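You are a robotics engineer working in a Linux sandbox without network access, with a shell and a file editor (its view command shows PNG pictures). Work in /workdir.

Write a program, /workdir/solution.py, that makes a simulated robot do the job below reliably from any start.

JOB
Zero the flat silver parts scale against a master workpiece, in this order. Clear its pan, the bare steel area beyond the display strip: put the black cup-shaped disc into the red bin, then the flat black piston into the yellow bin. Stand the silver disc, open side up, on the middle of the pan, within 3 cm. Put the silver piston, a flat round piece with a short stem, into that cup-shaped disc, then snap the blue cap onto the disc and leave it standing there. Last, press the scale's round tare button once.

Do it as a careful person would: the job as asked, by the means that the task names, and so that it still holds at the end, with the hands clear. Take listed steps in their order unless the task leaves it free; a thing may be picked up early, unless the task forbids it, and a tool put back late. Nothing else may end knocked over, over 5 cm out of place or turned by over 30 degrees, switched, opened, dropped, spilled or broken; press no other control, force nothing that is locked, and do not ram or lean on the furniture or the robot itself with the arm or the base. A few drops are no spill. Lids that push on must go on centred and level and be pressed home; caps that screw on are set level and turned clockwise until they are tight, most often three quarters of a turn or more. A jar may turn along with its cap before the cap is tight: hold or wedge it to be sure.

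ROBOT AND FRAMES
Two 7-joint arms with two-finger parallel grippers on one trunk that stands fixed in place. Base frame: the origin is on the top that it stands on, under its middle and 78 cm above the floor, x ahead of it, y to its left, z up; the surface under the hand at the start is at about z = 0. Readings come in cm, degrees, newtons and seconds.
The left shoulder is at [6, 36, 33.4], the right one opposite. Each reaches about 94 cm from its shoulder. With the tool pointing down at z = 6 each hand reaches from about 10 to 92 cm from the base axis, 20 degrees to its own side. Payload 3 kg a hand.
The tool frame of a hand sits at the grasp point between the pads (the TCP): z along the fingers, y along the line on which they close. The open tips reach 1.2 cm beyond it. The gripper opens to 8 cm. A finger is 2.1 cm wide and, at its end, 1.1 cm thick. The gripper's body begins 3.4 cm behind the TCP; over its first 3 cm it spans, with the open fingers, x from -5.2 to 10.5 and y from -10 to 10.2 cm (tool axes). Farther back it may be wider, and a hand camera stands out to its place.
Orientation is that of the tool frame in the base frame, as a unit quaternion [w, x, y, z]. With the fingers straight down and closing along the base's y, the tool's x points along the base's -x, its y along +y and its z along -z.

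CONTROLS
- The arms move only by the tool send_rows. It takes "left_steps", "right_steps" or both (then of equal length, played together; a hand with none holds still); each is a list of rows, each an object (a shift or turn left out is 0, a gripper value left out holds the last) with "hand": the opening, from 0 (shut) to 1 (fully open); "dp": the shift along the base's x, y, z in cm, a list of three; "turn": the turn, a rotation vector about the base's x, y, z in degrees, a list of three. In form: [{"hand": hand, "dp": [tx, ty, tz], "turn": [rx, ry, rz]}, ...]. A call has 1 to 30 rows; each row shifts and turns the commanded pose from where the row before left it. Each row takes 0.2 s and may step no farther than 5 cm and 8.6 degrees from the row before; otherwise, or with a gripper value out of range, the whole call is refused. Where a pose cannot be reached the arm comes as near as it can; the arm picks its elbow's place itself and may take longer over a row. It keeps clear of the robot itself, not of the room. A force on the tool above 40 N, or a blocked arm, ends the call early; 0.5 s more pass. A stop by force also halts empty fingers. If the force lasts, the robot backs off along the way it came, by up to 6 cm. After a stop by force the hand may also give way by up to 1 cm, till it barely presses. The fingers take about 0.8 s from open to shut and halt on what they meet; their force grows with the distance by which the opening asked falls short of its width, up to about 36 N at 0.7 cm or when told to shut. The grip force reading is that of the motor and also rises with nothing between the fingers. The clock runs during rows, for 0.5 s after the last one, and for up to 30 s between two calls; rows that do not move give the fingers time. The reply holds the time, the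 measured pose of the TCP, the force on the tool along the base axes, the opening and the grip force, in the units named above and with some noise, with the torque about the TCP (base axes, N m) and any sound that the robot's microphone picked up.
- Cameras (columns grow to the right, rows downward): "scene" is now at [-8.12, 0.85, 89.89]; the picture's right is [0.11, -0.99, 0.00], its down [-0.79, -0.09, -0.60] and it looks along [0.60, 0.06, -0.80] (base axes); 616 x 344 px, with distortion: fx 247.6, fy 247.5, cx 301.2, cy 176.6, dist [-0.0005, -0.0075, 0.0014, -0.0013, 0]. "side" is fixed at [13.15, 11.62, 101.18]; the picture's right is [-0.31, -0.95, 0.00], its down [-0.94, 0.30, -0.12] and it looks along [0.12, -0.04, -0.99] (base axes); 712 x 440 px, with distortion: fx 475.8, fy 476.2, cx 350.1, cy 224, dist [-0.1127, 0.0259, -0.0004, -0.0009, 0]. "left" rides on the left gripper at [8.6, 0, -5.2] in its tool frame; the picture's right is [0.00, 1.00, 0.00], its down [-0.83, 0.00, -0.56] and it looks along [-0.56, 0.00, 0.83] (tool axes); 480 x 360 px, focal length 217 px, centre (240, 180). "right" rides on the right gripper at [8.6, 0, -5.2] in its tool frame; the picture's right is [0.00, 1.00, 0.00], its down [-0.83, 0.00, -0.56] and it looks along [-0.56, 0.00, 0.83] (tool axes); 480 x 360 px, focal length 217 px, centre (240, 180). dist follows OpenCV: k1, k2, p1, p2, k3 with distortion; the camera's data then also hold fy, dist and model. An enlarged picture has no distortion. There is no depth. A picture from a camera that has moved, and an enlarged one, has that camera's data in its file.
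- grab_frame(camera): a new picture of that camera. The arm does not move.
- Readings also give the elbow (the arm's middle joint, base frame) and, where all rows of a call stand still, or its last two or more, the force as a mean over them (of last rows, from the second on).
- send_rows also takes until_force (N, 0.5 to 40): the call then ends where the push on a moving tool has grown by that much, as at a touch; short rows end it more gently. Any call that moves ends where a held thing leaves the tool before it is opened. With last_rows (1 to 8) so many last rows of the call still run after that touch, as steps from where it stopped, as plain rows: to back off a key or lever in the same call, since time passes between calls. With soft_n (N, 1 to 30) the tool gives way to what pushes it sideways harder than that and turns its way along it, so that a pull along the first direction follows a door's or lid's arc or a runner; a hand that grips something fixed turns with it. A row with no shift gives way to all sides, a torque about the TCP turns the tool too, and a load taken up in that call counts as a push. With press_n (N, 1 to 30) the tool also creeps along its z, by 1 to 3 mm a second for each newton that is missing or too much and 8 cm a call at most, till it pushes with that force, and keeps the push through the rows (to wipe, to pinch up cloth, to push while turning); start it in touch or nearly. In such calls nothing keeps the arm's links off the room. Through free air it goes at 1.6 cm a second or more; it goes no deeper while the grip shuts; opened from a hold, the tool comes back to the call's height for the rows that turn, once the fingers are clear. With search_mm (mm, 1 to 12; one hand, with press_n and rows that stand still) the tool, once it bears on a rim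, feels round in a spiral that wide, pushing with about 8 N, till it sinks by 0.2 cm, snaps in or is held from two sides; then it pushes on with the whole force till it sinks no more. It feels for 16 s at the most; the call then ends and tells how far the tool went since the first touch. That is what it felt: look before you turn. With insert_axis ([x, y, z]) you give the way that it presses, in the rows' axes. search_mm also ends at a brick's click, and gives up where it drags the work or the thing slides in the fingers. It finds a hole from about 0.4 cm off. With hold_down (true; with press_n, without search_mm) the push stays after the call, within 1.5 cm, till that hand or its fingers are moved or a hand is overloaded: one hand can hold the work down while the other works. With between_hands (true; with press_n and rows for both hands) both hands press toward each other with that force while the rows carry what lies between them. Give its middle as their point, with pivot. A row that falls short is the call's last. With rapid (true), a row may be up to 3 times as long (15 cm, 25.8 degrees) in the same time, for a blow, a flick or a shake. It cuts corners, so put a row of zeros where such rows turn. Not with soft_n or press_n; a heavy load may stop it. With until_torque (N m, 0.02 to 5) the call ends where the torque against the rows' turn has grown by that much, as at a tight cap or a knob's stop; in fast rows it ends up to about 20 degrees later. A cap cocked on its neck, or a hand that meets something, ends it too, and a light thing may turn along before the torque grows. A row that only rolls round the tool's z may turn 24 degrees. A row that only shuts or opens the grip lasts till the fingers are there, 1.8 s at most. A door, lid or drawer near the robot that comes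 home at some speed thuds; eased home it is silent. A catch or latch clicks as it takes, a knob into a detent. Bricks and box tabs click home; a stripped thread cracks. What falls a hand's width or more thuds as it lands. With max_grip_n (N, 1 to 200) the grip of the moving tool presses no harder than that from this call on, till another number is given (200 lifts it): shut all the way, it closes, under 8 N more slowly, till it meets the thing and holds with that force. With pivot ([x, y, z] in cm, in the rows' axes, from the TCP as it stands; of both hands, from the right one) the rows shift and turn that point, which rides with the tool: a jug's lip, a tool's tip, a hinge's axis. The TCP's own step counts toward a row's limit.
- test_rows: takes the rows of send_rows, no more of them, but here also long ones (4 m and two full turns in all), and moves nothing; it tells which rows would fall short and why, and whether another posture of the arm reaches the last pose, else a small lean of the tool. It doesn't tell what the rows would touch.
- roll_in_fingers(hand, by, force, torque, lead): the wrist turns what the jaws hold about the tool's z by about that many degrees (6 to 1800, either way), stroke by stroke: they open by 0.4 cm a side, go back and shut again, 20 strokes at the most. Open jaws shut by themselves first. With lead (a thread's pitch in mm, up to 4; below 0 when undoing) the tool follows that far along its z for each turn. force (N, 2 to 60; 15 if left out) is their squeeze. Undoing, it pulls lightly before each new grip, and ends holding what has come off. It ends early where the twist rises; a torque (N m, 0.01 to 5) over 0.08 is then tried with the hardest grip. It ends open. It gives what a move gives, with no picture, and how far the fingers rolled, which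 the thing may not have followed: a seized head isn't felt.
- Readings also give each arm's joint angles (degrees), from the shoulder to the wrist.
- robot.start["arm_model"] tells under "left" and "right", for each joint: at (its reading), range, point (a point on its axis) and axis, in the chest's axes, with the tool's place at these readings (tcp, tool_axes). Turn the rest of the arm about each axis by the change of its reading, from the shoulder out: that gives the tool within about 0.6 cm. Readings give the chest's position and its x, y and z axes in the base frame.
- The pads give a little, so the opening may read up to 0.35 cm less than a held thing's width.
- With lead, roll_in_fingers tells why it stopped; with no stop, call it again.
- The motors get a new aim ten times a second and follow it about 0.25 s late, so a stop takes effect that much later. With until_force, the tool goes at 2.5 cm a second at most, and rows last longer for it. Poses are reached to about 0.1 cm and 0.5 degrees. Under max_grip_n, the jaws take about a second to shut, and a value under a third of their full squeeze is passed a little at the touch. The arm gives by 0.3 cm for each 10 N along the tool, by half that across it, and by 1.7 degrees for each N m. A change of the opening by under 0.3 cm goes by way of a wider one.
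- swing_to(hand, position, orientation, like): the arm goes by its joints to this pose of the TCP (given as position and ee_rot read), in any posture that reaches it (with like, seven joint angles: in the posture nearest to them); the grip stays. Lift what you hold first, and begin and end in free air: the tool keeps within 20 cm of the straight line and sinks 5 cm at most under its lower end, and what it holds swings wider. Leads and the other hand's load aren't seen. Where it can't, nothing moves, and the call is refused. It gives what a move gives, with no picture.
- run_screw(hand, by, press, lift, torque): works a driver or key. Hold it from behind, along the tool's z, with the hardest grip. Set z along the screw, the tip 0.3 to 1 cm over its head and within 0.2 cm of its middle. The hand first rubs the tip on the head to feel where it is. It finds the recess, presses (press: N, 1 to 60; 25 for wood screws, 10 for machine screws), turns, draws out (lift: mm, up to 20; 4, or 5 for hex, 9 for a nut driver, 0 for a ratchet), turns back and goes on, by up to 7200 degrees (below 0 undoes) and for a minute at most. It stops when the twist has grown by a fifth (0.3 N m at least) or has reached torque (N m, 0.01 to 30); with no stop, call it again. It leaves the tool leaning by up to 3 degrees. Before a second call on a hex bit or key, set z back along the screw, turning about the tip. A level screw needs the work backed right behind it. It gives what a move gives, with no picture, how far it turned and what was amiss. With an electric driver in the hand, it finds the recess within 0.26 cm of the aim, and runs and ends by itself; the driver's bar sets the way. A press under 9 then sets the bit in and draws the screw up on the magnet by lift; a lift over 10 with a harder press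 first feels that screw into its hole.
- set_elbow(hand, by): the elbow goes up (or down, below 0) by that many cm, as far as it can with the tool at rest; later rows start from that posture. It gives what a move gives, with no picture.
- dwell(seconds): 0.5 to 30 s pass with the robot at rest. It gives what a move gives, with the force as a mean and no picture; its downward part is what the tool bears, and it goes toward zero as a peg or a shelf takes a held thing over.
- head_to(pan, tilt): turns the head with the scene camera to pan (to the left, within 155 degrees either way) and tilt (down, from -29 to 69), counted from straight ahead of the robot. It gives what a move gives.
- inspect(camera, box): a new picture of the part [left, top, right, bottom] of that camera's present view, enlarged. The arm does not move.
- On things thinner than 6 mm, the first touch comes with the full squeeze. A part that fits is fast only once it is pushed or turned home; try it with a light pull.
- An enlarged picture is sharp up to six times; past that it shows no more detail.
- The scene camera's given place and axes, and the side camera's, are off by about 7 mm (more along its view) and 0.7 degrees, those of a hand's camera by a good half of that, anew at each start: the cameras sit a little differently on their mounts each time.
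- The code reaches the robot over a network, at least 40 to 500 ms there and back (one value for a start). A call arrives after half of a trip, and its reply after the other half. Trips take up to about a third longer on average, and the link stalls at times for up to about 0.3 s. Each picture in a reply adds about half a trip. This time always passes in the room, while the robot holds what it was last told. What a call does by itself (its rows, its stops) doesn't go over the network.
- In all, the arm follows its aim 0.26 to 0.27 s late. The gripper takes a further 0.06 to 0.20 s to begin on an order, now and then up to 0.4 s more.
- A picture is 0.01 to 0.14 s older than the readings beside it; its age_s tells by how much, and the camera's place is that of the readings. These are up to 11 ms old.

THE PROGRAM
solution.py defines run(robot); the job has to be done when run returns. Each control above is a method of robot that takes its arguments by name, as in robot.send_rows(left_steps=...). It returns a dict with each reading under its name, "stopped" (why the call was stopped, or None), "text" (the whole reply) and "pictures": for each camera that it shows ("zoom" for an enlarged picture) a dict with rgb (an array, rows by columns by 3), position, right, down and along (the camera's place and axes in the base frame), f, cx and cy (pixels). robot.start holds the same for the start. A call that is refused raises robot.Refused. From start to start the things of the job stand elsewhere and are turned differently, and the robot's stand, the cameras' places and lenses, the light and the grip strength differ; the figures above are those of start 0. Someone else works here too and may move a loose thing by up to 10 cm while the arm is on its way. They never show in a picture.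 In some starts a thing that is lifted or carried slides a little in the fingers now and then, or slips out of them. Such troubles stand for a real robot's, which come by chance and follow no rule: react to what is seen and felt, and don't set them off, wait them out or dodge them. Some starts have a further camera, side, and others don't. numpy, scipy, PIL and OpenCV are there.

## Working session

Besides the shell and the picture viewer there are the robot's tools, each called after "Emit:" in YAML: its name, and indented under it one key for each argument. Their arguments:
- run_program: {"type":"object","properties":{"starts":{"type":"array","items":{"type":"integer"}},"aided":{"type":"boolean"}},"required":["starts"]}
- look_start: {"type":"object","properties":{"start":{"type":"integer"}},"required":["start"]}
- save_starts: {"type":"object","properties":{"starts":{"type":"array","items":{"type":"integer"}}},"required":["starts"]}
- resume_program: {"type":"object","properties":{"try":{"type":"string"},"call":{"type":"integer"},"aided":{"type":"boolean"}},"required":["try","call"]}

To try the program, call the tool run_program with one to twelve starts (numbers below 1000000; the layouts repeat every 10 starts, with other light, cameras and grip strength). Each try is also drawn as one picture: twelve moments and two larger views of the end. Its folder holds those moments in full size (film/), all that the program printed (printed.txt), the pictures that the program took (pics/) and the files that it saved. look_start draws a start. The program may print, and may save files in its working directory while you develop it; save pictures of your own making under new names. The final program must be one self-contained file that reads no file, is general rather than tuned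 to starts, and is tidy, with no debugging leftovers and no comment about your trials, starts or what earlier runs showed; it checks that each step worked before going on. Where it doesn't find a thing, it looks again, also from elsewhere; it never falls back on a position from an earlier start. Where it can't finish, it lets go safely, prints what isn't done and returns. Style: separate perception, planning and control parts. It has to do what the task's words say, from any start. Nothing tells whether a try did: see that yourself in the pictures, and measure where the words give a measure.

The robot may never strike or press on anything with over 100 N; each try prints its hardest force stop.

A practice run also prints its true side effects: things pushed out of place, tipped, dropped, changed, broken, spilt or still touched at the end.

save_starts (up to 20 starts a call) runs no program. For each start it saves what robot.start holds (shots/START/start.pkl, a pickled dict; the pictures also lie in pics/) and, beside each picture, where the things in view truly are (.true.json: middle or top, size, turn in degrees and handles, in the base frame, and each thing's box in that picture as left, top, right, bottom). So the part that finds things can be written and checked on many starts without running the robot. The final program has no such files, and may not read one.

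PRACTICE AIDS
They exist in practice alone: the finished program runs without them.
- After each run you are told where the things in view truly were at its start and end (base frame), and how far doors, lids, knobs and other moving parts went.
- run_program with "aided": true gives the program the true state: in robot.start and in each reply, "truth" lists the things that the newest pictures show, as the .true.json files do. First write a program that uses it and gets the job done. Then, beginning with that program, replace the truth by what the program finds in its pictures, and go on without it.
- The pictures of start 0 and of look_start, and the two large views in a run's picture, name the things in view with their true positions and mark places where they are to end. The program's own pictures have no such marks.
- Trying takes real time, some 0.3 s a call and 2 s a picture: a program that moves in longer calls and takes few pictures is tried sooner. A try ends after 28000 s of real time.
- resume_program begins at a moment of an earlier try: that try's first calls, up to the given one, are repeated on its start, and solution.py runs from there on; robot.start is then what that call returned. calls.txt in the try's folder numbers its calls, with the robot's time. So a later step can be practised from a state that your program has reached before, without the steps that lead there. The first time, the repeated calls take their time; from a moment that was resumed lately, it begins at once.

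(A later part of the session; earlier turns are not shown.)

Emit:
run_program:
  starts: [10,11,15,17]
  aided: true

```text
start 10: the program ran to its end; ended at 447 s after 282 calls; force stops 0; side effects: disc silver tipped; picture: runs/039_start10/film.png
truly, at the start (base frame, cm): disc middle [30.8, 6.7, 2.9], turned -151.0 degrees; rejects bin middle [39.5, 31.0, 2.5], turned -84.0 degrees; piston middle [36.3, 13.3, 2.6], turned -117.0 degrees; pistons bin middle [49.5, -13.6, 2.5], turned 88.0 degrees; disc middle [25.3, 22.3, 1.3], turned 169.0 degrees; parts scale pan top [33.3, 10.2, 1.8], turned -90.0 degrees; piston middle [48.0, 10.4, 0.8], turned -123.0 degrees; parts scale tare button middle [25.3, 5.0, 1.9], slid to -0.0 (shut 0.0, open 0.2); pallet plate middle [59.5, 9.8, 13.0], turned 0.0 degrees; disc middle [56.4, 16.1, 16.1], turned 0.0 degrees; emergency stop middle [49.0, 44.9, 8.1], slid to 0.0 (shut 0.0, open 0.8); conveyor stop button middle [43.2, 44.9, 6.0], slid to -0.0 (shut 0.0, open 0.4); conveyor start button middle [43.2, 48.8, 6.0], slid to -0.0 (shut 0.0, open 0.4); cap middle [42.0, -1.8, 0.4], turned 0.0 degrees; belt speed dial middle [44.1, 53.5, 6.4], turned to 0.0 degrees (shut -45.0, open 45.0); destination switch middle [44.3, 60.3, 6.4], turned to -45.0 degrees (shut -45.0, open 45.0)
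truly, at the end (base frame, cm): disc middle [39.4, 30.6, 1.4], turned -159.0 degrees; rejects bin middle [39.5, 31.0, 2.5], turned -84.0 degrees; piston middle [49.3, -13.8, 1.1], turned -165.0 degrees; pistons bin middle [49.5, -13.6, 2.5], turned 88.0 degrees; disc middle [29.0, 22.3, 2.0], turned 170.0 degrees; parts scale pan top [33.3, 10.2, 1.8], turned -90.0 degrees; piston middle [48.0, 10.4, 0.8], turned -123.0 degrees; parts scale tare button middle [25.3, 5.0, 1.9], slid to -0.0 (shut 0.0, open 0.2); pallet gate middle [47.1, 70.0, 13.5], slid to 0.0 (shut 0.0, open 2.4); belt speed dial middle [44.1, 53.5, 6.4], turned to 0.0 degrees (shut -45.0, open 45.0); destination switch middle [44.3, 60.3, 6.4], turned to -45.0 degrees (shut -45.0, open 45.0); conveyor start button middle [43.2, 48.8, 6.0], slid to -0.0 (shut 0.0, open 0.4); emergency stop middle [49.0, 44.9, 8.1], slid to 0.0 (shut 0.0, open 0.8); main switch middle [49.6, 60.3, 6.4], turned to 90.0 degrees (shut 0.0, open 90.0); conveyor stop button middle [43.2, 44.9, 6.0], slid to -0.0 (shut 0.0, open 0.4); disc tray middle [26.5, 60.0, 0.8], turned 0.0 degrees
truly, parts that move: parts scale tare button slides from 0 (shut) to 2 (open) mm: -0 at the start, -0 to -0 on the way, -0 at the end; emergency stop slides from 0 (shut) to 8 (open) mm: 0 at the start, 0 to 0 on the way, 0 at the end; conveyor stop button slides from 0 (shut) to 4 (open) mm: -0 at the start, -0 to -0 on the way, -0 at the end; conveyor start button slides from 0 (shut) to 4 (open) mm: -0 at the start, -0 to -0 on the way, -0 at the end; belt speed dial turns from -45 (shut) to 45 (open) degrees: 0 at the start, 0 to 0 on the way, 0 at the end; destination switch turns from -45 (shut) to 45 (open) degrees: -45 at the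 start, -45 to -45 on the way, -45 at the end; pallet gate slides from 0 (shut) to 24 (open) mm: 0 at the start, 0 to 0 on the way, 0 at the end; main switch turns from 0 (shut) to 90 (open) degrees: 90 at the start, 90 to 90 on the way, 90 at the end
DROP black disc [([26.9, -0.7, 1.1], 0)]
Setback: dropped.
DROP black piston [([30.0, -4.4, 0.8], 0)]
Setback: dropped.
DROP silver disc [([29.0, 22.3, 2.0], 90)]
Setback: dropped.
Setback: there is no room to grasp the silver disc.
Setback: there is no room to grasp the silver disc.
Setback: there is no room to grasp the silver disc.
Setback: there is no room to grasp the silver disc.
Setback: there is no room to grasp the silver disc.
Not done: stand the silver disc on the pan; put the silver piston into the disc; snap the blue cap on; press the tare button.

start 11: the program ran to its end; ended at 698 s after 405 calls; force stops 0; side effects: cap tipped; picture: runs/039_start11/film.png
truly, at the start (base frame, cm): disc middle [26.0, -6.3, 2.9], turned 133.0 degrees; rejects bin middle [30.3, 30.7, 2.5], turned 11.0 degrees; piston middle [30.8, 4.4, 2.6], turned 67.0 degrees; pistons bin middle [35.9, -24.0, 2.5], turned -4.0 degrees; disc middle [24.5, 16.5, 1.3], turned -167.0 degrees; parts scale pan top [28.3, -0.5, 1.8], turned -90.0 degrees; piston middle [39.4, 4.1, 0.8], turned -43.0 degrees; parts scale tare button middle [20.3, -5.7, 1.9], slid to -0.0 (shut 0.0, open 0.2); disc middle [51.4, 16.1, 16.1], turned 0.0 degrees; emergency stop middle [44.0, 44.9, 8.1], slid to 0.0 (shut 0.0, open 0.8); conveyor stop button middle [38.2, 44.9, 6.0], slid to -0.0 (shut 0.0, open 0.4); pallet plate middle [54.5, 9.8, 13.0], turned 0.0 degrees; conveyor start button middle [38.2, 48.8, 6.0], slid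 to -0.0 (shut 0.0, open 0.4); belt speed dial middle [39.1, 53.5, 6.4], turned to 0.0 degrees (shut -45.0, open 45.0); main switch middle [44.6, 60.3, 6.4], turned to 90.0 degrees (shut 0.0, open 90.0); destination switch middle [39.3, 60.3, 6.4], turned to -45.0 degrees (shut -45.0, open 45.0)
truly, at the end (base frame, cm): disc middle [30.2, 30.8, 1.4], turned 134.0 degrees; rejects bin middle [30.3, 30.7, 2.5], turned 11.0 degrees; piston middle [41.1, -23.8, 1.1], turned -59.0 degrees; pistons bin middle [41.3, -23.9, 2.5], turned -4.0 degrees; disc middle [28.9, -0.7, 3.1], turned -157.0 degrees; parts scale pan top [28.3, -0.5, 1.8], turned -90.0 degrees; piston middle [28.9, -0.7, 3.1], turned -51.0 degrees; parts scale tare button middle [20.3, -5.7, 1.9], slid to -0.0 (shut 0.0, open 0.2); pallet gate middle [42.1, 70.0, 13.5], slid to 0.0 (shut 0.0, open 2.4); belt speed dial middle [39.1, 53.5, 6.4], turned to 0.0 degrees (shut -45.0, open 45.0); destination switch middle [39.3, 60.3, 6.4], turned to -45.0 degrees (shut -45.0, open 45.0); conveyor start button middle [38.2, 48.8, 6.0], slid to -0.0 (shut 0.0, open 0.4); emergency stop middle [44.0, 44.9, 8.1], slid to 0.0 (shut 0.0, open 0.8); main switch middle [44.6, 60.3, 6.4], turned to 90.0 degrees (shut 0.0, open 90.0); conveyor stop button middle [38.2, 44.9, 6.0], slid to -0.0 (shut 0.0, open 0.4); press lever middle [38.5, 95.5, 32.0], turned to -0.0 degrees (shut 0.0, open 90.0)
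truly, parts that move: parts scale tare button slides from 0 (shut) to 2 (open) mm: -0 at the start, -0 to -0 on the way, -0 at the end; emergency stop slides from 0 (shut) to 8 (open) mm: 0 at the start, 0 to 0 on the way, 0 at the end; conveyor stop button slides from 0 (shut) to 4 (open) mm: -0 at the start, -0 to -0 on the way, -0 at the end; conveyor start button slides from 0 (shut) to 4 (open) mm: -0 at the start, -0 to -0 on the way, -0 at the end; belt speed dial turns from -45 (shut) to 45 (open) degrees: 0 at the start, 0 to 0 on the way, 0 at the end; main switch turns from 0 (shut) to 90 (open) degrees: 90 at the start, 90 to 90 on the way, 90 at the end; destination switch turns from -45 (shut) to 45 (open) degrees: -45 at the start, -45 to -45 on the way, -45 at the end; pallet gate slides from 0 (shut) to 24 (open) mm: 0 at the start, 0 to 0 on the way, 0 at the end
DROP black disc [([24.7, 12.5, 1.1], 0)]
Setback: dropped.
DROP black piston [([24.3, -17.7, 0.8], 0)]
Setback: dropped.
Setback: the silver disc slipped out of the fingers.
Setback: the silver piston slipped out of the fingers.
DROP blue cap [([31.1, 13.9, 0.4], 180)]
Setback: dropped.
Setback: the blue cap has not snapped on.
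Setback: the blue cap has not snapped on.
Setback: the blue cap has not snapped on.
Setback: the blue cap has not snapped on.
Setback: the blue cap has not snapped on.
Not done: snap the blue cap on; press the tare button.

start 15: the program ran to its end; ended at 587 s after 334 calls; force stops 0; side effects: disc silver tipped; picture: runs/039_start15/film.png
truly, at the start (base frame, cm): disc middle [31.8, -8.2, 2.9], turned 38.0 degrees; rejects bin middle [29.0, 24.2, 2.5], turned -152.0 degrees; piston middle [26.2, 0.4, 2.6], turned -75.0 degrees; pistons bin middle [37.3, -34.8, 2.5], turned -7.0 degrees; disc middle [13.9, 10.1, 1.3], turned 53.0 degrees; parts scale pan top [28.3, -2.8, 1.8], turned -90.0 degrees; piston middle [39.3, 8.5, 0.8], turned 19.0 degrees; parts scale tare button middle [20.3, -8.0, 1.9], slid to -0.0 (shut 0.0, open 0.2); disc middle [51.4, 11.1, 16.1], turned 0.0 degrees; pallet plate middle [54.5, 4.8, 13.0], turned 0.0 degrees; cap middle [37.0, -14.9, 0.4], turned 0.0 degrees; emergency stop middle [44.0, 39.9, 8.1], slid to 0.0 (shut 0.0, open 0.8); conveyor stop button middle [38.2, 39.9, 6.0], slid to -0.0 (shut 0.0, open 0.4); conveyor start button middle [38.2, 43.8, 6.0], slid to -0.0 (shut 0.0, open 0.4); parts scale middle [26.5, -2.8, 0.9], turned -90.0 degrees; belt speed dial middle [39.1, 48.5, 6.4], turned to 0.0 degrees (shut -45.0, open 45.0)
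truly, at the end (base frame, cm): disc middle [28.7, 24.0, 1.4], turned 115.0 degrees; rejects bin middle [29.0, 24.2, 2.5], turned -152.0 degrees; piston middle [37.2, -34.8, 1.1], turned -36.0 degrees; pistons bin middle [37.3, -34.8, 2.5], turned -7.0 degrees; disc middle [27.7, 1.2, 3.8], turned 141.0 degrees; parts scale pan top [28.3, -2.8, 1.8], turned -90.0 degrees; piston middle [39.3, 8.5, 0.8], turned 19.0 degrees; parts scale tare button middle [20.3, -8.0, 1.9], slid to -0.0 (shut 0.0, open 0.2); pallet gate middle [42.1, 65.0, 13.5], slid to 0.0 (shut 0.0, open 2.4); destination switch middle [39.3, 55.3, 6.4], turned to -45.0 degrees (shut -45.0, open 45.0); belt speed dial middle [39.1, 48.5, 6.4], turned to 0.0 degrees (shut -45.0, open 45.0); main switch middle [44.6, 55.3, 6.4], turned to 90.0 degrees (shut 0.0, open 90.0); conveyor start button middle [38.2, 43.8, 6.0], slid to -0.0 (shut 0.0, open 0.4); emergency stop middle [44.0, 39.9, 8.1], slid to 0.0 (shut 0.0, open 0.8); conveyor stop button middle [38.2, 39.9, 6.0], slid to -0.0 (shut 0.0, open 0.4); disc tray middle [21.5, 55.0, 0.8], turned 0.0 degrees
truly, parts that move: parts scale tare button slides from 0 (shut) to 2 (open) mm: -0 at the start, -0 to -0 on the way, -0 at the end; emergency stop slides from 0 (shut) to 8 (open) mm: 0 at the start, 0 to 0 on the way, 0 at the end; conveyor stop button slides from 0 (shut) to 4 (open) mm: -0 at the start, -0 to -0 on the way, -0 at the end; conveyor start button slides from 0 (shut) to 4 (open) mm: -0 at the start, -0 to -0 on the way, -0 at the end; belt speed dial turns from -45 (shut) to 45 (open) degrees: 0 at the start, 0 to 0 on the way, 0 at the end; pallet gate slides from 0 (shut) to 24 (open) mm: 0 at the start, 0 to 0 on the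 way, 0 at the end; destination switch turns from -45 (shut) to 45 (open) degrees: -45 at the start, -45 to -45 on the way, -45 at the end; main switch turns from 0 (shut) to 90 (open) degrees: 90 at the start, 90 to 90 on the way, 90 at the end
DROP black disc [([42.4, -3.6, 1.1], 0)]
Setback: dropped.
DROP black piston [([26.2, -17.4, 0.8], 0)]
Setback: dropped.
DROP silver disc [([35.2, 8.4, 2.0], 90)]
Setback: dropped.
Setback: the silver disc was no longer under the fingers.
Setback: the silver disc was no longer under the fingers.
Setback: there is no room to put the silver disc down.
Setback: there is no room to put the silver disc down.
Setback: there is no room to put the silver disc down.
While withdrawing: there is no room to put the silver disc down.
Not done: stand the silver disc on the pan; put the silver piston into the disc; snap the blue cap on; press the tare button.

start 17: the program ran to its end; ended at 400 s after 237 calls; force stops 0; side effects: none; picture: runs/039_start17/film.png
truly, at the start (base frame, cm): disc middle [40.8, 1.3, 2.9], turned -11.0 degrees; rejects bin middle [38.3, 28.0, 2.5], turned 21.0 degrees; piston middle [37.0, 6.8, 2.6], turned -168.0 degrees; pistons bin middle [47.9, -24.4, 2.5], turned 166.0 degrees; disc middle [34.9, 14.4, 1.3], turned 76.0 degrees; parts scale pan top [36.7, 1.1, 1.8], turned -90.0 degrees; piston middle [47.3, 9.6, 0.8], turned 2.0 degrees; parts scale tare button middle [28.7, -4.1, 1.9], slid to -0.0 (shut 0.0, open 0.2); pallet plate middle [59.5, 4.8, 13.0], turned 0.0 degrees; disc middle [56.4, 11.1, 16.1], turned 0.0 degrees; emergency stop middle [49.0, 39.9, 8.1], slid to 0.0 (shut 0.0, open 0.8); conveyor stop button middle [43.2, 39.9, 6.0], slid to -0.0 (shut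 0.0, open 0.4); conveyor start button middle [43.2, 43.8, 6.0], slid to -0.0 (shut 0.0, open 0.4); cap middle [45.4, -11.0, 0.4], turned 0.0 degrees; belt speed dial middle [44.1, 48.5, 6.4], turned to 0.0 degrees (shut -45.0, open 45.0); main switch middle [49.6, 55.3, 6.4], turned to 90.0 degrees (shut 0.0, open 90.0)
truly, at the end (base frame, cm): disc middle [36.8, -9.6, 2.0], turned -7.0 degrees; rejects bin middle [38.3, 28.0, 2.5], turned 21.0 degrees; piston middle [37.0, 6.8, 2.6], turned -168.0 degrees; pistons bin middle [47.9, -24.4, 2.5], turned 166.0 degrees; disc middle [34.9, 14.4, 1.3], turned 76.0 degrees; parts scale pan top [36.7, 1.1, 1.8], turned -90.0 degrees; piston middle [47.3, 9.6, 0.8], turned 2.0 degrees; parts scale tare button middle [28.7, -4.1, 1.9], slid to -0.0 (shut 0.0, open 0.2); pallet gate middle [47.1, 65.0, 13.5], slid to 0.0 (shut 0.0, open 2.4); press lever middle [43.5, 90.5, 32.0], turned to -0.0 degrees (shut 0.0, open 90.0); destination switch middle [44.3, 55.3, 6.4], turned to -45.0 degrees (shut -45.0, open 45.0); belt speed dial middle [44.1, 48.5, 6.4], turned to 0.0 degrees (shut -45.0, open 45.0); main switch middle [49.6, 55.3, 6.4], turned to 90.0 degrees (shut 0.0, open 90.0); conveyor start button middle [43.2, 43.8, 6.0], slid to -0.0 (shut 0.0, open 0.4); emergency stop middle [49.0, 39.9, 8.1], slid to 0.0 (shut 0.0, open 0.8); conveyor stop button middle [43.2, 39.9, 6.0], slid to -0.0 (shut 0.0, open 0.4)
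truly, parts that move: parts scale tare button slides from 0 (shut) to 2 (open) mm: -0 at the start, -0 to -0 on the way, -0 at the end; emergency stop slides from 0 (shut) to 8 (open) mm: 0 at the start, 0 to 0 on the way, 0 at the end; conveyor stop button slides from 0 (shut) to 4 (open) mm: -0 at the start, -0 to -0 on the way, -0 at the end; conveyor start button slides from 0 (shut) to 4 (open) mm: -0 at the start, -0 to -0 on the way, -0 at the end; belt speed dial turns from -45 (shut) to 45 (open) degrees: 0 at the start, 0 to 0 on the way, 0 at the end; main switch turns from 0 (shut) to 90 (open) degrees: 90 at the start, 90 to 90 on the way, 90 at the end; pallet gate slides from 0 (shut) to 24 (open) mm: 0 at the start, 0 to 0 on the way, 0 at the end; destination switch turns from -45 (shut) to 45 (open) degrees: -45 at the start, -45 to -45 on the way, -45 at the end
DROP black disc [([36.8, -9.6, 2.0], 90)]
Setback: dropped.
Setback: the fingers did not get hold of the black disc.
Setback: the black disc was no longer under the fingers.
Setback: the black disc was no longer under the fingers.
Setback: the black disc was no longer under the fingers.
Setback: the fingers did not get hold of the black disc.
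Not done: put the black disc into the red bin; put the black piston into the yellow bin; stand the silver disc on the pan; put the silver piston into the disc; snap the blue cap on; press the tare button.
```

```bash
cd /workdir; for r in 10 15 17; do echo == $r; grep -v "^J \|^follow\|^scale\|^survey" runs/039_start$r/log.txt | awk '/DROP.*90/{f=1} f' | cut -c1-210 | head -24; done; echo; grep -v "^J \|^follow\|^scale\|^survey" runs/039_start11/log.txt | awk '/DROP.*180/{f=1} f' | cut -c1-170 | head -24
```

```text
== 10
DROP silver disc [([29.0, 22.3, 2.0], 90)]
SETBACK dropped [28.57 18.72 13.9 ] 293.5
sight silver disc [45.97 48.62  0.  ] -> [48.68 51.86 -3.07] 0.34
sight silver disc [52.27 49.02  0.  ] -> [53.15 48.21  0.13] 0.24
sight silver disc [45.97 11.62  0.  ] -> [49.79  9.95 -4.04] 0.39
sight silver disc [28.57 22.52  0.  ] -> [28.35 22.58 -0.89] 0.18
any way silver disc [28.6 22.5  0. ] [28.9  22.33  0.  ] [-0.13 -0.99 -0.03] 0.49 0.02
plan silver disc Grasp(side='left', pose=Pose(point=array([28.90266377, 22.33398441,  2.03532646]), yaw=(-97.50834738581254), pitch=-30), opening=5.0, margin=0.15, load=Load(name='silver disc', foot=array([1.24
calibrated blue cap left [ 0.35 -0.11  0.86] [ 0.18  0.19 -0.19] [0.03 0.08 0.26 0.08 0.05 0.04 0.09]
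sight tipped silver disc [28.9  22.33  0.  ] [30.06 22.14  0.  ] [-0.13 -0.99  0.02] 0.33
sight silver disc [45.3  48.03  0.  ] -> [45.49 48.52 -0.49] 0.28
sight silver disc [45.1  52.23  0.  ] -> [46.2  54.04 -1.47] 0.27
sight silver disc [51.4  47.53  0.  ] -> [51.17 48.11  0.14] 0.24
sight silver disc [45.8  48.73  0.  ] -> [45.34 48.61 -0.6 ] 0.35
any way silver disc [45.8 48.7  0. ] [45.75 48.5  -0.  ] [-0.87  0.15  0.47] 0.28 0.99
sight silver disc [45.8  53.13  0.  ] -> [45.6  53.83  0.88] 0.2
any way silver disc [45.8 53.1  0. ] [46.17 53.78  0.  ] [-0.51  0.09  0.86] 0.27 0.25
sight silver disc [51.9  48.73  0.  ] -> [51.88 48.55 -1.  ] 0.13
any way silver disc [51.9 48.7  0. ] [51.4  47.22  0.  ] [-0.34  0.83  0.45] 0.21 0.27
sight silver disc [50.4  47.23  0.  ] -> [48.01 43.79  4.05] 0.3
sight silver disc [44.5  48.13  0.  ] -> [45.04 49.33 -1.28] 0.32
sight silver disc [50.9  48.13  0.  ] -> [51.16 48.91  1.09] 0.15
any way silver disc [50.9 48.1  0. ] [51.95 49.32  0.  ] [0.79 0.   0.62] 0.43 0.15
plan silver disc None
== 15
DROP silver disc [([35.2, 8.4, 2.0], 90)]
SETBACK dropped [32.18  5.91 14.08] 323.9
sight silver disc [34.78  8.61  0.  ] -> [34.58  8.7  -0.62] 0.18
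any way silver disc [34.8  8.6  0. ] [35.15  8.67 -0.  ] [-0.07  0.99  0.11] 0.38 0.48
sight silver disc [35.98  8.91  0.  ] -> [36.91  8.52 -0.09] 0.16
any way silver disc [36.   8.9  0. ] [35.23  8.37  0.  ] [-0.05 -1.    0.09] 0.47 0.37
plan silver disc Grasp(side='left', pose=Pose(point=array([35.20730806,  7.96799482,  2.79272659]), yaw=(-92.78042087770477), pitch=-30), opening=5.0, margin=0.15, load=Load(name='silver disc', foot=array([1.08
sight tipped silver disc [35.23  8.37  0.  ] [35.08  8.52  0.  ] [-0.02 -1.   -0.01] 0.38
sight tipped silver disc [35.08  8.52  0.  ] [35.21  8.33 -0.  ] [-0.02 -0.99  0.13] 0.33
SETBACK the silver disc was no longer under the fingers [34.99  4.62  8.79] 382.2
plan silver disc Grasp(side='left', pose=Pose(point=array([35.05753372,  8.11843704,  2.79272659]), yaw=(-92.78042087770477), pitch=-30), opening=5.0, margin=0.15, load=Load(name='silver disc', foot=array([1.08
sight tipped silver disc [35.08  8.52  0.  ] [35.09  8.46  0.  ] [-0.01 -1.    0.03] 0.37
sight silver disc [34.48  8.62  0.  ] -> [34.27  8.66 -0.2 ] 0.17
any way silver disc [34.5  8.6  0. ] [35.17  8.34  0.  ] [-0.05 -1.    0.08] 0.5 0.49
plan silver disc Grasp(side='left', pose=Pose(point=array([35.14691875,  7.93932887,  2.78984878]), yaw=(-92.8308393213859), pitch=-30), opening=5.0, margin=0.15, load=Load(name='silver disc', foot=array([ 1.09
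sight tipped silver disc [35.17  8.34  0.  ] [35.06  8.5  -0.  ] [-0.02 -1.    0.  ] 0.38
sight tipped silver disc [35.06  8.5  -0.  ] [35.19  8.29  0.  ] [-0.03 -0.99  0.13] 0.33
SETBACK the silver disc was no longer under the fingers [34.93  4.55  8.93] 415.4
plan silver disc Grasp(side='left', pose=Pose(point=array([35.04333605,  8.10506748,  2.78984878]), yaw=(-92.8308393213859), pitch=-30), opening=5.0, margin=0.15, load=Load(name='silver disc', foot=array([ 1.09
sight tipped silver disc [35.06  8.5  -0.  ] [35.08  8.48  0.  ] [-0.01 -1.    0.03] 0.37
sight silver disc [34.46  8.6   0.  ] -> [34.22  8.7  -0.11] 0.17
any way silver disc [34.5  8.6  0. ] [35.18  8.35  0.  ] [-0.04 -1.    0.08] 0.49 0.47
plan silver disc Grasp(side='left', pose=Pose(point=array([35.16398384,  7.94877554,  2.78156404]), yaw=(-92.42550615544312), pitch=-30), opening=5.0, margin=0.15, load=Load(name='silver disc', foot=array([1.10
sight tipped silver disc [35.18  8.35  0.  ] [35.09  8.47  0.  ] [-0.02 -1.    0.02] 0.37
== 17
DROP black disc [([36.8, -9.6, 2.0], 90)]
SETBACK dropped [35.51 -7.29 14.03] 86.3
dark area 0.0
sight black disc [36.45  8.7   1.8 ] -> [36.97  6.21 -0.71] 0.31
sight black disc [29.91 51.45  0.  ] -> [29.81 49.3   2.56] 0.33
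sight black disc [23.81 51.45  0.  ] -> [23.9  51.01  0.56] 0.2
sight black disc [36.45  8.4   1.8 ] -> [37.12  6.76 -0.19] 0.31
any way black disc [36.5  8.4  1.8] [36.59  7.91  1.8 ] [0.01 1.   0.01] 0.5 0.49
plan black disc Grasp(side='right', pose=Pose(point=array([36.58847263,  7.91451447,  3.81503937]), yaw=(89.63226796581587), pitch=0), opening=5.0, margin=0.15, load=Load(name='black disc', foot=array([0.      
sight tipped black disc [36.59  7.91  1.8 ] [36.41  6.53  1.8 ] [ 0.25  0.93 -0.26] 0.23
sight black disc [44.19 -9.69  0.  ] -> [43.27 -8.65  2.05] 0.35
sight black disc [44.19 -9.69  0.  ] -> [ 44.03 -10.56   0.09] 0.28
any way black disc [44.2 -9.7  0. ] [ 43.96 -10.97   0.  ] [-0.52  0.06  0.85] 0.26 1.81
sight black disc [ 36.69 -10.19   0.  ] -> [38.17 -9.23 -0.11] 0.2
any way black disc [ 36.7 -10.2   0. ] [36.73 -9.56  0.  ] [-0.13 -0.99  0.  ] 0.64 0.1
sight black disc [54.19  2.71  0.  ] -> [54.35  1.44 -0.58] 0.08
any way black disc [54.2  2.7  0. ] [53.21  1.16 -0.  ] [ 0.3  -0.12  0.95] 0.13 0.79
sight black disc [36.49 -9.79  0.  ] -> [36.63 -9.41 -0.05] 0.16
sight black disc [36.49 -9.89  0.  ] -> [37.24 -9.18 -2.32] 0.19
any way black disc [36.5 -9.9  0. ] [36.7  -9.55  0.  ] [-0.13 -0.99  0.  ] 0.71 0.09
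sight black disc [44.59 -9.39  0.  ] -> [ 44.02 -10.55   0.09] 0.3
any way black disc [44.6 -9.4  0. ] [ 44.5  -10.89  -0.  ] [-0.93  0.34  0.14] 0.22 0.73
sight black disc [ 43.7 -10.2   0. ] -> [42.6  -9.62  2.49] 0.35
sight black disc [45.7  9.1  0. ] -> [51.2  11.11 -7.83] 0.39

DROP blue cap [([31.1, 13.9, 0.4], 180)]
SETBACK dropped [28.69  7.81 14.04] 511.3
on disc blue cap [ 0.01  0.01 -0.82] 0.1 0.53
sight silver disc [28.88 -0.76  1.8 ] -> [28.91 -0.75  1.78] 0.67
sight blue cap [31.04 13.51  0.  ] -> [31.13 13.74 -0.41] 0.63
plan blue cap Grasp(side='right', pose=Pose(point=array([31.00250979, 13.546546  ,  1.55      ]), yaw=(60.0), pitch=np.int64(0)), opening=5.8, margin=0.5, load=Load(name=
sight blue cap [31.   13.55  0.  ] -> [31.14 13.74 -0.38] 0.59
sight blue cap [31.  13.5  0. ] -> [31.12 13.71 -0.39] 0.61
gripped blue cap 3.82 [ 0.01  0.02 -0.03]
load blue cap [-0.58 -0.08  0.24] 1.3 0.44
cup [ 0.022 -0.008 -0.   ] 0.57
entry blue cap 10 [-0.16 -0.4  -0.31] None
on disc blue cap [-0.03 -0.02 -0.34] 0.4 0.62
pressed 32 [0.13 0.17 0.39] [-0.8, -2.3, 5.9] []
on disc blue cap [ 0.01  0.01 -0.36] 0.4 0.63
SETBACK the blue cap has not snapped on [28.74 -1.23 13.93] 584.9
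on disc blue cap [ 0.02 -0.03 -0.36] 0.4 0.62
pressed 32 [0.16 0.06 0.38] [-0.4, -0.6, 5.6] []
on disc blue cap [ 0.    0.01 -0.35] 0.5 0.61
SETBACK the blue cap has not snapped on [28.74 -1.25 13.77] 610.8
on disc blue cap [-0.    0.02 -0.37] 0.3 0.62
pressed 32 [0.   0.07 0.41] [-0.7, 0.2, 3.4] []
on disc blue cap [ 0.03  0.03 -0.34] 0.6 0.62
SETBACK the blue cap has not snapped on [28.67 -1.09 13.87] 636.6
```

```bash
cd /workdir; grep -v "^J \|^follow\|^scale\|^survey\|^sight [bs]" runs/039_start17/log.txt | awk '/DROP.*90/{f=1} f' | cut -c1-190 | sed -n 9,40p; echo; grep -v "^follow\|^scale\|^survey\|^sight [bs]" runs/039_start15/log.txt | awk '/gripped silver disc/{n++} n==2' | cut -c1-260 | head -24; grep -n "inspect" runs/039_start17/calls.txt | tail -22 | cut -c1-60 | tr '\n' ';'
```

```text
any way black disc [54.2  2.7  0. ] [53.21  1.16 -0.  ] [ 0.3  -0.12  0.95] 0.13 0.79
any way black disc [36.5 -9.9  0. ] [36.7  -9.55  0.  ] [-0.13 -0.99  0.  ] 0.71 0.09
any way black disc [44.6 -9.4  0. ] [ 44.5  -10.89  -0.  ] [-0.93  0.34  0.14] 0.22 0.73
any way black disc [43.9 -9.9  0. ] [ 44.51 -10.85   0.  ] [-0.96  0.25  0.13] 0.23 0.27
any way black disc [61.9 14.4  0. ] [60.91 14.13 -0.  ] [ 0.81 -0.01  0.59] 0.56 1.16
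any way black disc [66.2  5.3  0. ] [65.23  6.12  0.  ] [ 0.96 -0.01  0.27] 0.3 0.28
any way black disc [36.4 -9.9  0. ] [36.71 -9.56 -0.  ] [-0.13 -0.99  0.01] 0.71 0.1
any way black disc [44.9 42.5  0. ] [45.47 42.22 -0.  ] [-0.12 -0.14  0.98] 0.3 1.08
any way black disc [44.3 -9.6  0. ] [ 44.65 -11.4    0.  ] [-0.85 -0.45  0.27] 0.23 0.3
any way black disc [28.4 -5.7  1.8] [29.03 -5.44  1.8 ] [-0.01 -0.99  0.13] 0.62 0.68
plan black disc Grasp(side='right', pose=Pose(point=array([29.03142163, -5.44005379,  3.91682433]), yaw=(89.4008355148958), pitch=-5), opening=5.0, margin=0.15, load=Load(name='black disc', 
sight tipped black disc [29.03 -5.44  1.8 ] [29.82 -6.35  1.8 ] [-0.03 -0.97 -0.23] 0.26
any way black disc [27.7 -1.   1.8] [26.62  0.36  1.8 ] [ 0.77 -0.    0.64] 0.46 0.02
plan black disc Grasp(side='right', pose=Pose(point=array([26.61533106,  0.35604011,  4.00878468]), yaw=(-0.032110296633485795), pitch=0), opening=5.0, margin=0.15, load=Load(name='black dis
sight tipped black disc [26.62  0.36  1.8 ] [26.52  0.49  1.8 ] [0.76 0.04 0.65] 0.4
sight tipped black disc [26.52  0.49  1.8 ] [25.71  0.46  1.8 ] [ 0.77 -0.    0.63] 0.39
gripped black disc 0.0 [-0.04  0.09  0.01]
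SETBACK the fingers did not get hold of the black disc [26.52  0.39 10.95] 345.9
plan black disc Grasp(side='right', pose=Pose(point=array([26.5197148 ,  0.49304165,  4.00878468]), yaw=(-0.032110296633485795), pitch=0), opening=5.0, margin=0.15, load=Load(name='black dis
sight tipped black disc [26.52  0.49  1.8 ] [26.53  0.57  1.8 ] [0.77 0.03 0.64] 0.41
sight tipped black disc [26.53  0.57  1.8 ] [25.62  0.55  1.8 ] [ 0.78 -0.04  0.62] 0.36
SETBACK the black disc was no longer under the fingers [26.53  0.53 11.05] 354.5
plan black disc Grasp(side='right', pose=Pose(point=array([26.53325294,  0.57349507,  4.00878468]), yaw=(-0.032110296633485795), pitch=0), opening=5.0, margin=0.15, load=Load(name='black dis
sight tipped black disc [26.53  0.57  1.8 ] [26.51  0.61  1.8 ] [0.76 0.   0.65] 0.46
sight tipped black disc [26.51  0.61  1.8 ] [26.96  0.79  1.8 ] [ 0.75 -0.    0.66] 0.32
SETBACK the black disc was no longer under the fingers [26.46  0.63 10.99] 363.0
plan black disc Grasp(side='right', pose=Pose(point=array([26.51317573,  0.61055887,  4.00878468]), yaw=(-0.032110296633485795), pitch=0), opening=5.0, margin=0.15, load=Load(name='black dis
sight tipped black disc [26.51  0.61  1.8 ] [26.5   0.57  1.8 ] [0.77 0.04 0.64] 0.41
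sight tipped black disc [26.5   0.57  1.8 ] [26.97  0.84  1.8 ] [0.74 0.02 0.67] 0.2
SETBACK the black disc was no longer under the fingers [26.52  0.55 11.08] 371.8
plan black disc Grasp(side='right', pose=Pose(point=array([26.5041022 ,  0.56878917,  4.00878468]), yaw=(-0.032110296633485795), pitch=0), opening=5.0, margin=0.15, load=Load(name='black dis
sight tipped black disc [26.5   0.57  1.8 ] [26.53  0.56  1.8 ] [0.77 0.04 0.64] 0.41

gripped silver disc 3.9 [-0.02  0.   -0.11]
J left [-20, 36, 57, 154, -2, 3, -87] [31.2, 2.0, 5.7]
J left [-18, 38, 55, 154, -2, 2, -87] [31.2, 1.8, 4.7]
J left [-17, 38, 54, 153, -2, 2, -87] [31.2, 1.7, 4.5]
set down [-0.02 -0.11  0.63]
J left [-17, 38, 54, 153, -2, 2, -87] [31.2, 1.7, 4.5]
J left [-26, 35, 61, 155, -2, 6, -87] [31.9, 3.0, 7.0]
J left [-92, 16, 142, 149, -13, 46, 25] [32.6, 4.1, 22.9]
J left [-87, 12, 137, 141, 4, 57, 48] [31.4, 1.9, 24.3]
J left [-85, -11, 143, 151, 19, 21, 40] [30.9, 1.6, 9.5]
any way silver disc [30.8  1.6  1.8] [30.92  1.56  1.8 ] [-0.01  0.01 -1.  ] 0.71 0.08
plan silver disc Grasp(side='left', pose=Pose(point=array([31.18085014,  1.25100267,  3.76526725]), yaw=(-50.0), pitch=-30), opening=5.0, margin=0.15, load=Load(name='silver disc', foot=array([ 1.68201416e+00, -7.15344467e-16,  2.21137746e+00]), axis=array([-0
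J left [-85, -11, 143, 151, 19, 21, 40] [30.9, 1.6, 9.5]
J left [-88, -30, 141, 120, 21, 68, -12] [33.3, -1.5, 10.0]
sight tipped silver disc [30.92  1.56  1.8 ] [30.84  1.54  1.8 ] [-0.07 -0.03 -1.  ] 0.8
J left [-88, -32, 142, 123, 23, 64, -14] [32.5, -0.1, 7.0]
sight tipped silver disc [30.84  1.54  1.8 ] [30.9   1.55  1.8 ] [ 0.01 -0.05 -1.  ] 0.67
J left [-88, -35, 143, 126, 26, 59, -16] [31.1, 1.1, 3.9]
J left [-88, -35, 143, 126, 26, 59, -16] [31.1, 1.1, 3.9]
166:166 290.8 s inspect;167:167 291.0 s inspect;168:168 291.4 s inspect;169:169 292.5 s inspect;172:172 298.6 s inspect;177:177 309.8 s inspect;181:181 317.4 s inspect;182:182 317.6 s inspect;183:183 317.9 s inspect;184:184 318.1 s inspect;185:185 319.1 s inspect;188:188 324.3 s inspect;193:193 332.3 s inspect;195:195 335.0 s inspect;204:204 349.7 s inspect;206:206 352.4 s inspect;212:212 358.2 s inspect;214:214 360.9 s inspect;220:220 366.8 s inspect;222:222 369.6 s inspect;228:228 375.8 s inspect;230:230 378.4 s inspect;
```

```bash
cd /workdir; grep -v "^follow\|^scale\|^survey\|^sight [bs]" runs/039_start15/log.txt | awk '/gripped silver disc/{n++} n>=3' | cut -c1-300 | head -40
```

```text
gripped silver disc 3.92 [-0.09 -0.11  0.09]
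J left [-94, -13, 136, 156, 79, 50, -160] [27.7, 8.4, 7.2]
J left [-91, -19, 141, 148, 86, 51, -155] [27.4, 1.1, 6.6]
J left [-92, -22, 142, 147, 88, 52, -157] [27.6, 1.4, 5.4]
J left [-92, -23, 142, 146, 88, 52, -158] [27.6, 1.3, 4.8]
set down [0.08 0.12 0.18]
J left [-92, -24, 142, 146, 89, 52, -158] [27.6, 1.3, 4.8]
J left [-91, -19, 138, 148, 83, 52, -155] [28.7, 2.8, 7.1]
J left [-108, 20, 158, 158, -13, 35, 12] [30.7, 5.0, 22.3]
J left [-82, 15, 136, 145, 2, 55, 55] [27.7, 1.1, 23.9]
J left [-78, 0, 129, 122, 12, 68, 45] [35.5, -4.8, 30.0]
J left [-77, -9, 138, 154, 17, 20, 46] [27.5, 1.1, 9.8]
any way silver disc [27.7  1.1  1.8] [27.42  1.39  1.8 ] [-0.63 -0.77  0.  ] 0.61 0.04
plan silver disc Grasp(side='left', pose=Pose(point=array([27.42426837,  1.38822901,  3.80068956]), yaw=(-129.30223824019873), pitch=-30), opening=5.0, margin=0.15, load=Load(name='silver disc', foot=array([1.20831146, 0.        , 1.0138937 ]), axis=array([-0.76604444,  0.        , -0.64278761]), wi
J left [-77, -9, 138, 154, 17, 20, 46] [27.5, 1.1, 9.8]
J left [-66, -17, 138, 142, -20, 43, -41] [25.3, -1.2, 9.8]
J left [-66, -17, 138, 142, -20, 43, -41] [25.3, -1.2, 9.8]
sight tipped silver disc [27.42  1.39  1.8 ] [27.43  1.42  1.8 ] [-0.63 -0.77 -0.  ] 0.58
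J left [-69, -22, 140, 143, -19, 38, -42] [26.2, -0.2, 7.0]
sight tipped silver disc [27.43  1.42  1.8 ] [27.43  1.46  1.8 ] [-0.64 -0.77  0.  ] 0.65
J left [-72, -27, 141, 144, -17, 32, -44] [27.5, 1.4, 3.9]
J left [-72, -27, 141, 144, -17, 32, -44] [27.5, 1.4, 3.9]
gripped silver disc 3.92 [ 0.06 -0.02  0.06]
SETBACK there is no room to put the silver disc down [27.49  1.44  3.86] 561.0
SETBACK there is no room to put the silver disc down [27.49  1.44  3.86] 561.0
SETBACK there is no room to put the silver disc down [27.49  1.44  3.86] 561.0
J left [-72, -27, 141, 144, -17, 32, -44] [27.5, 1.4, 3.9]
J left [-72, -27, 141, 144, -17, 32, -44] [27.5, 1.5, 3.8]
J left [-69, -23, 139, 143, -18, 37, -43] [26.5, 0.4, 6.5]
J left [-100, 52, 138, 162, -35, 83, 1] [27.9, 22.6, 26.0]
J left [-145, 66, 134, 138, -42, 98, 26] [33.8, 57.0, 41.9]
```

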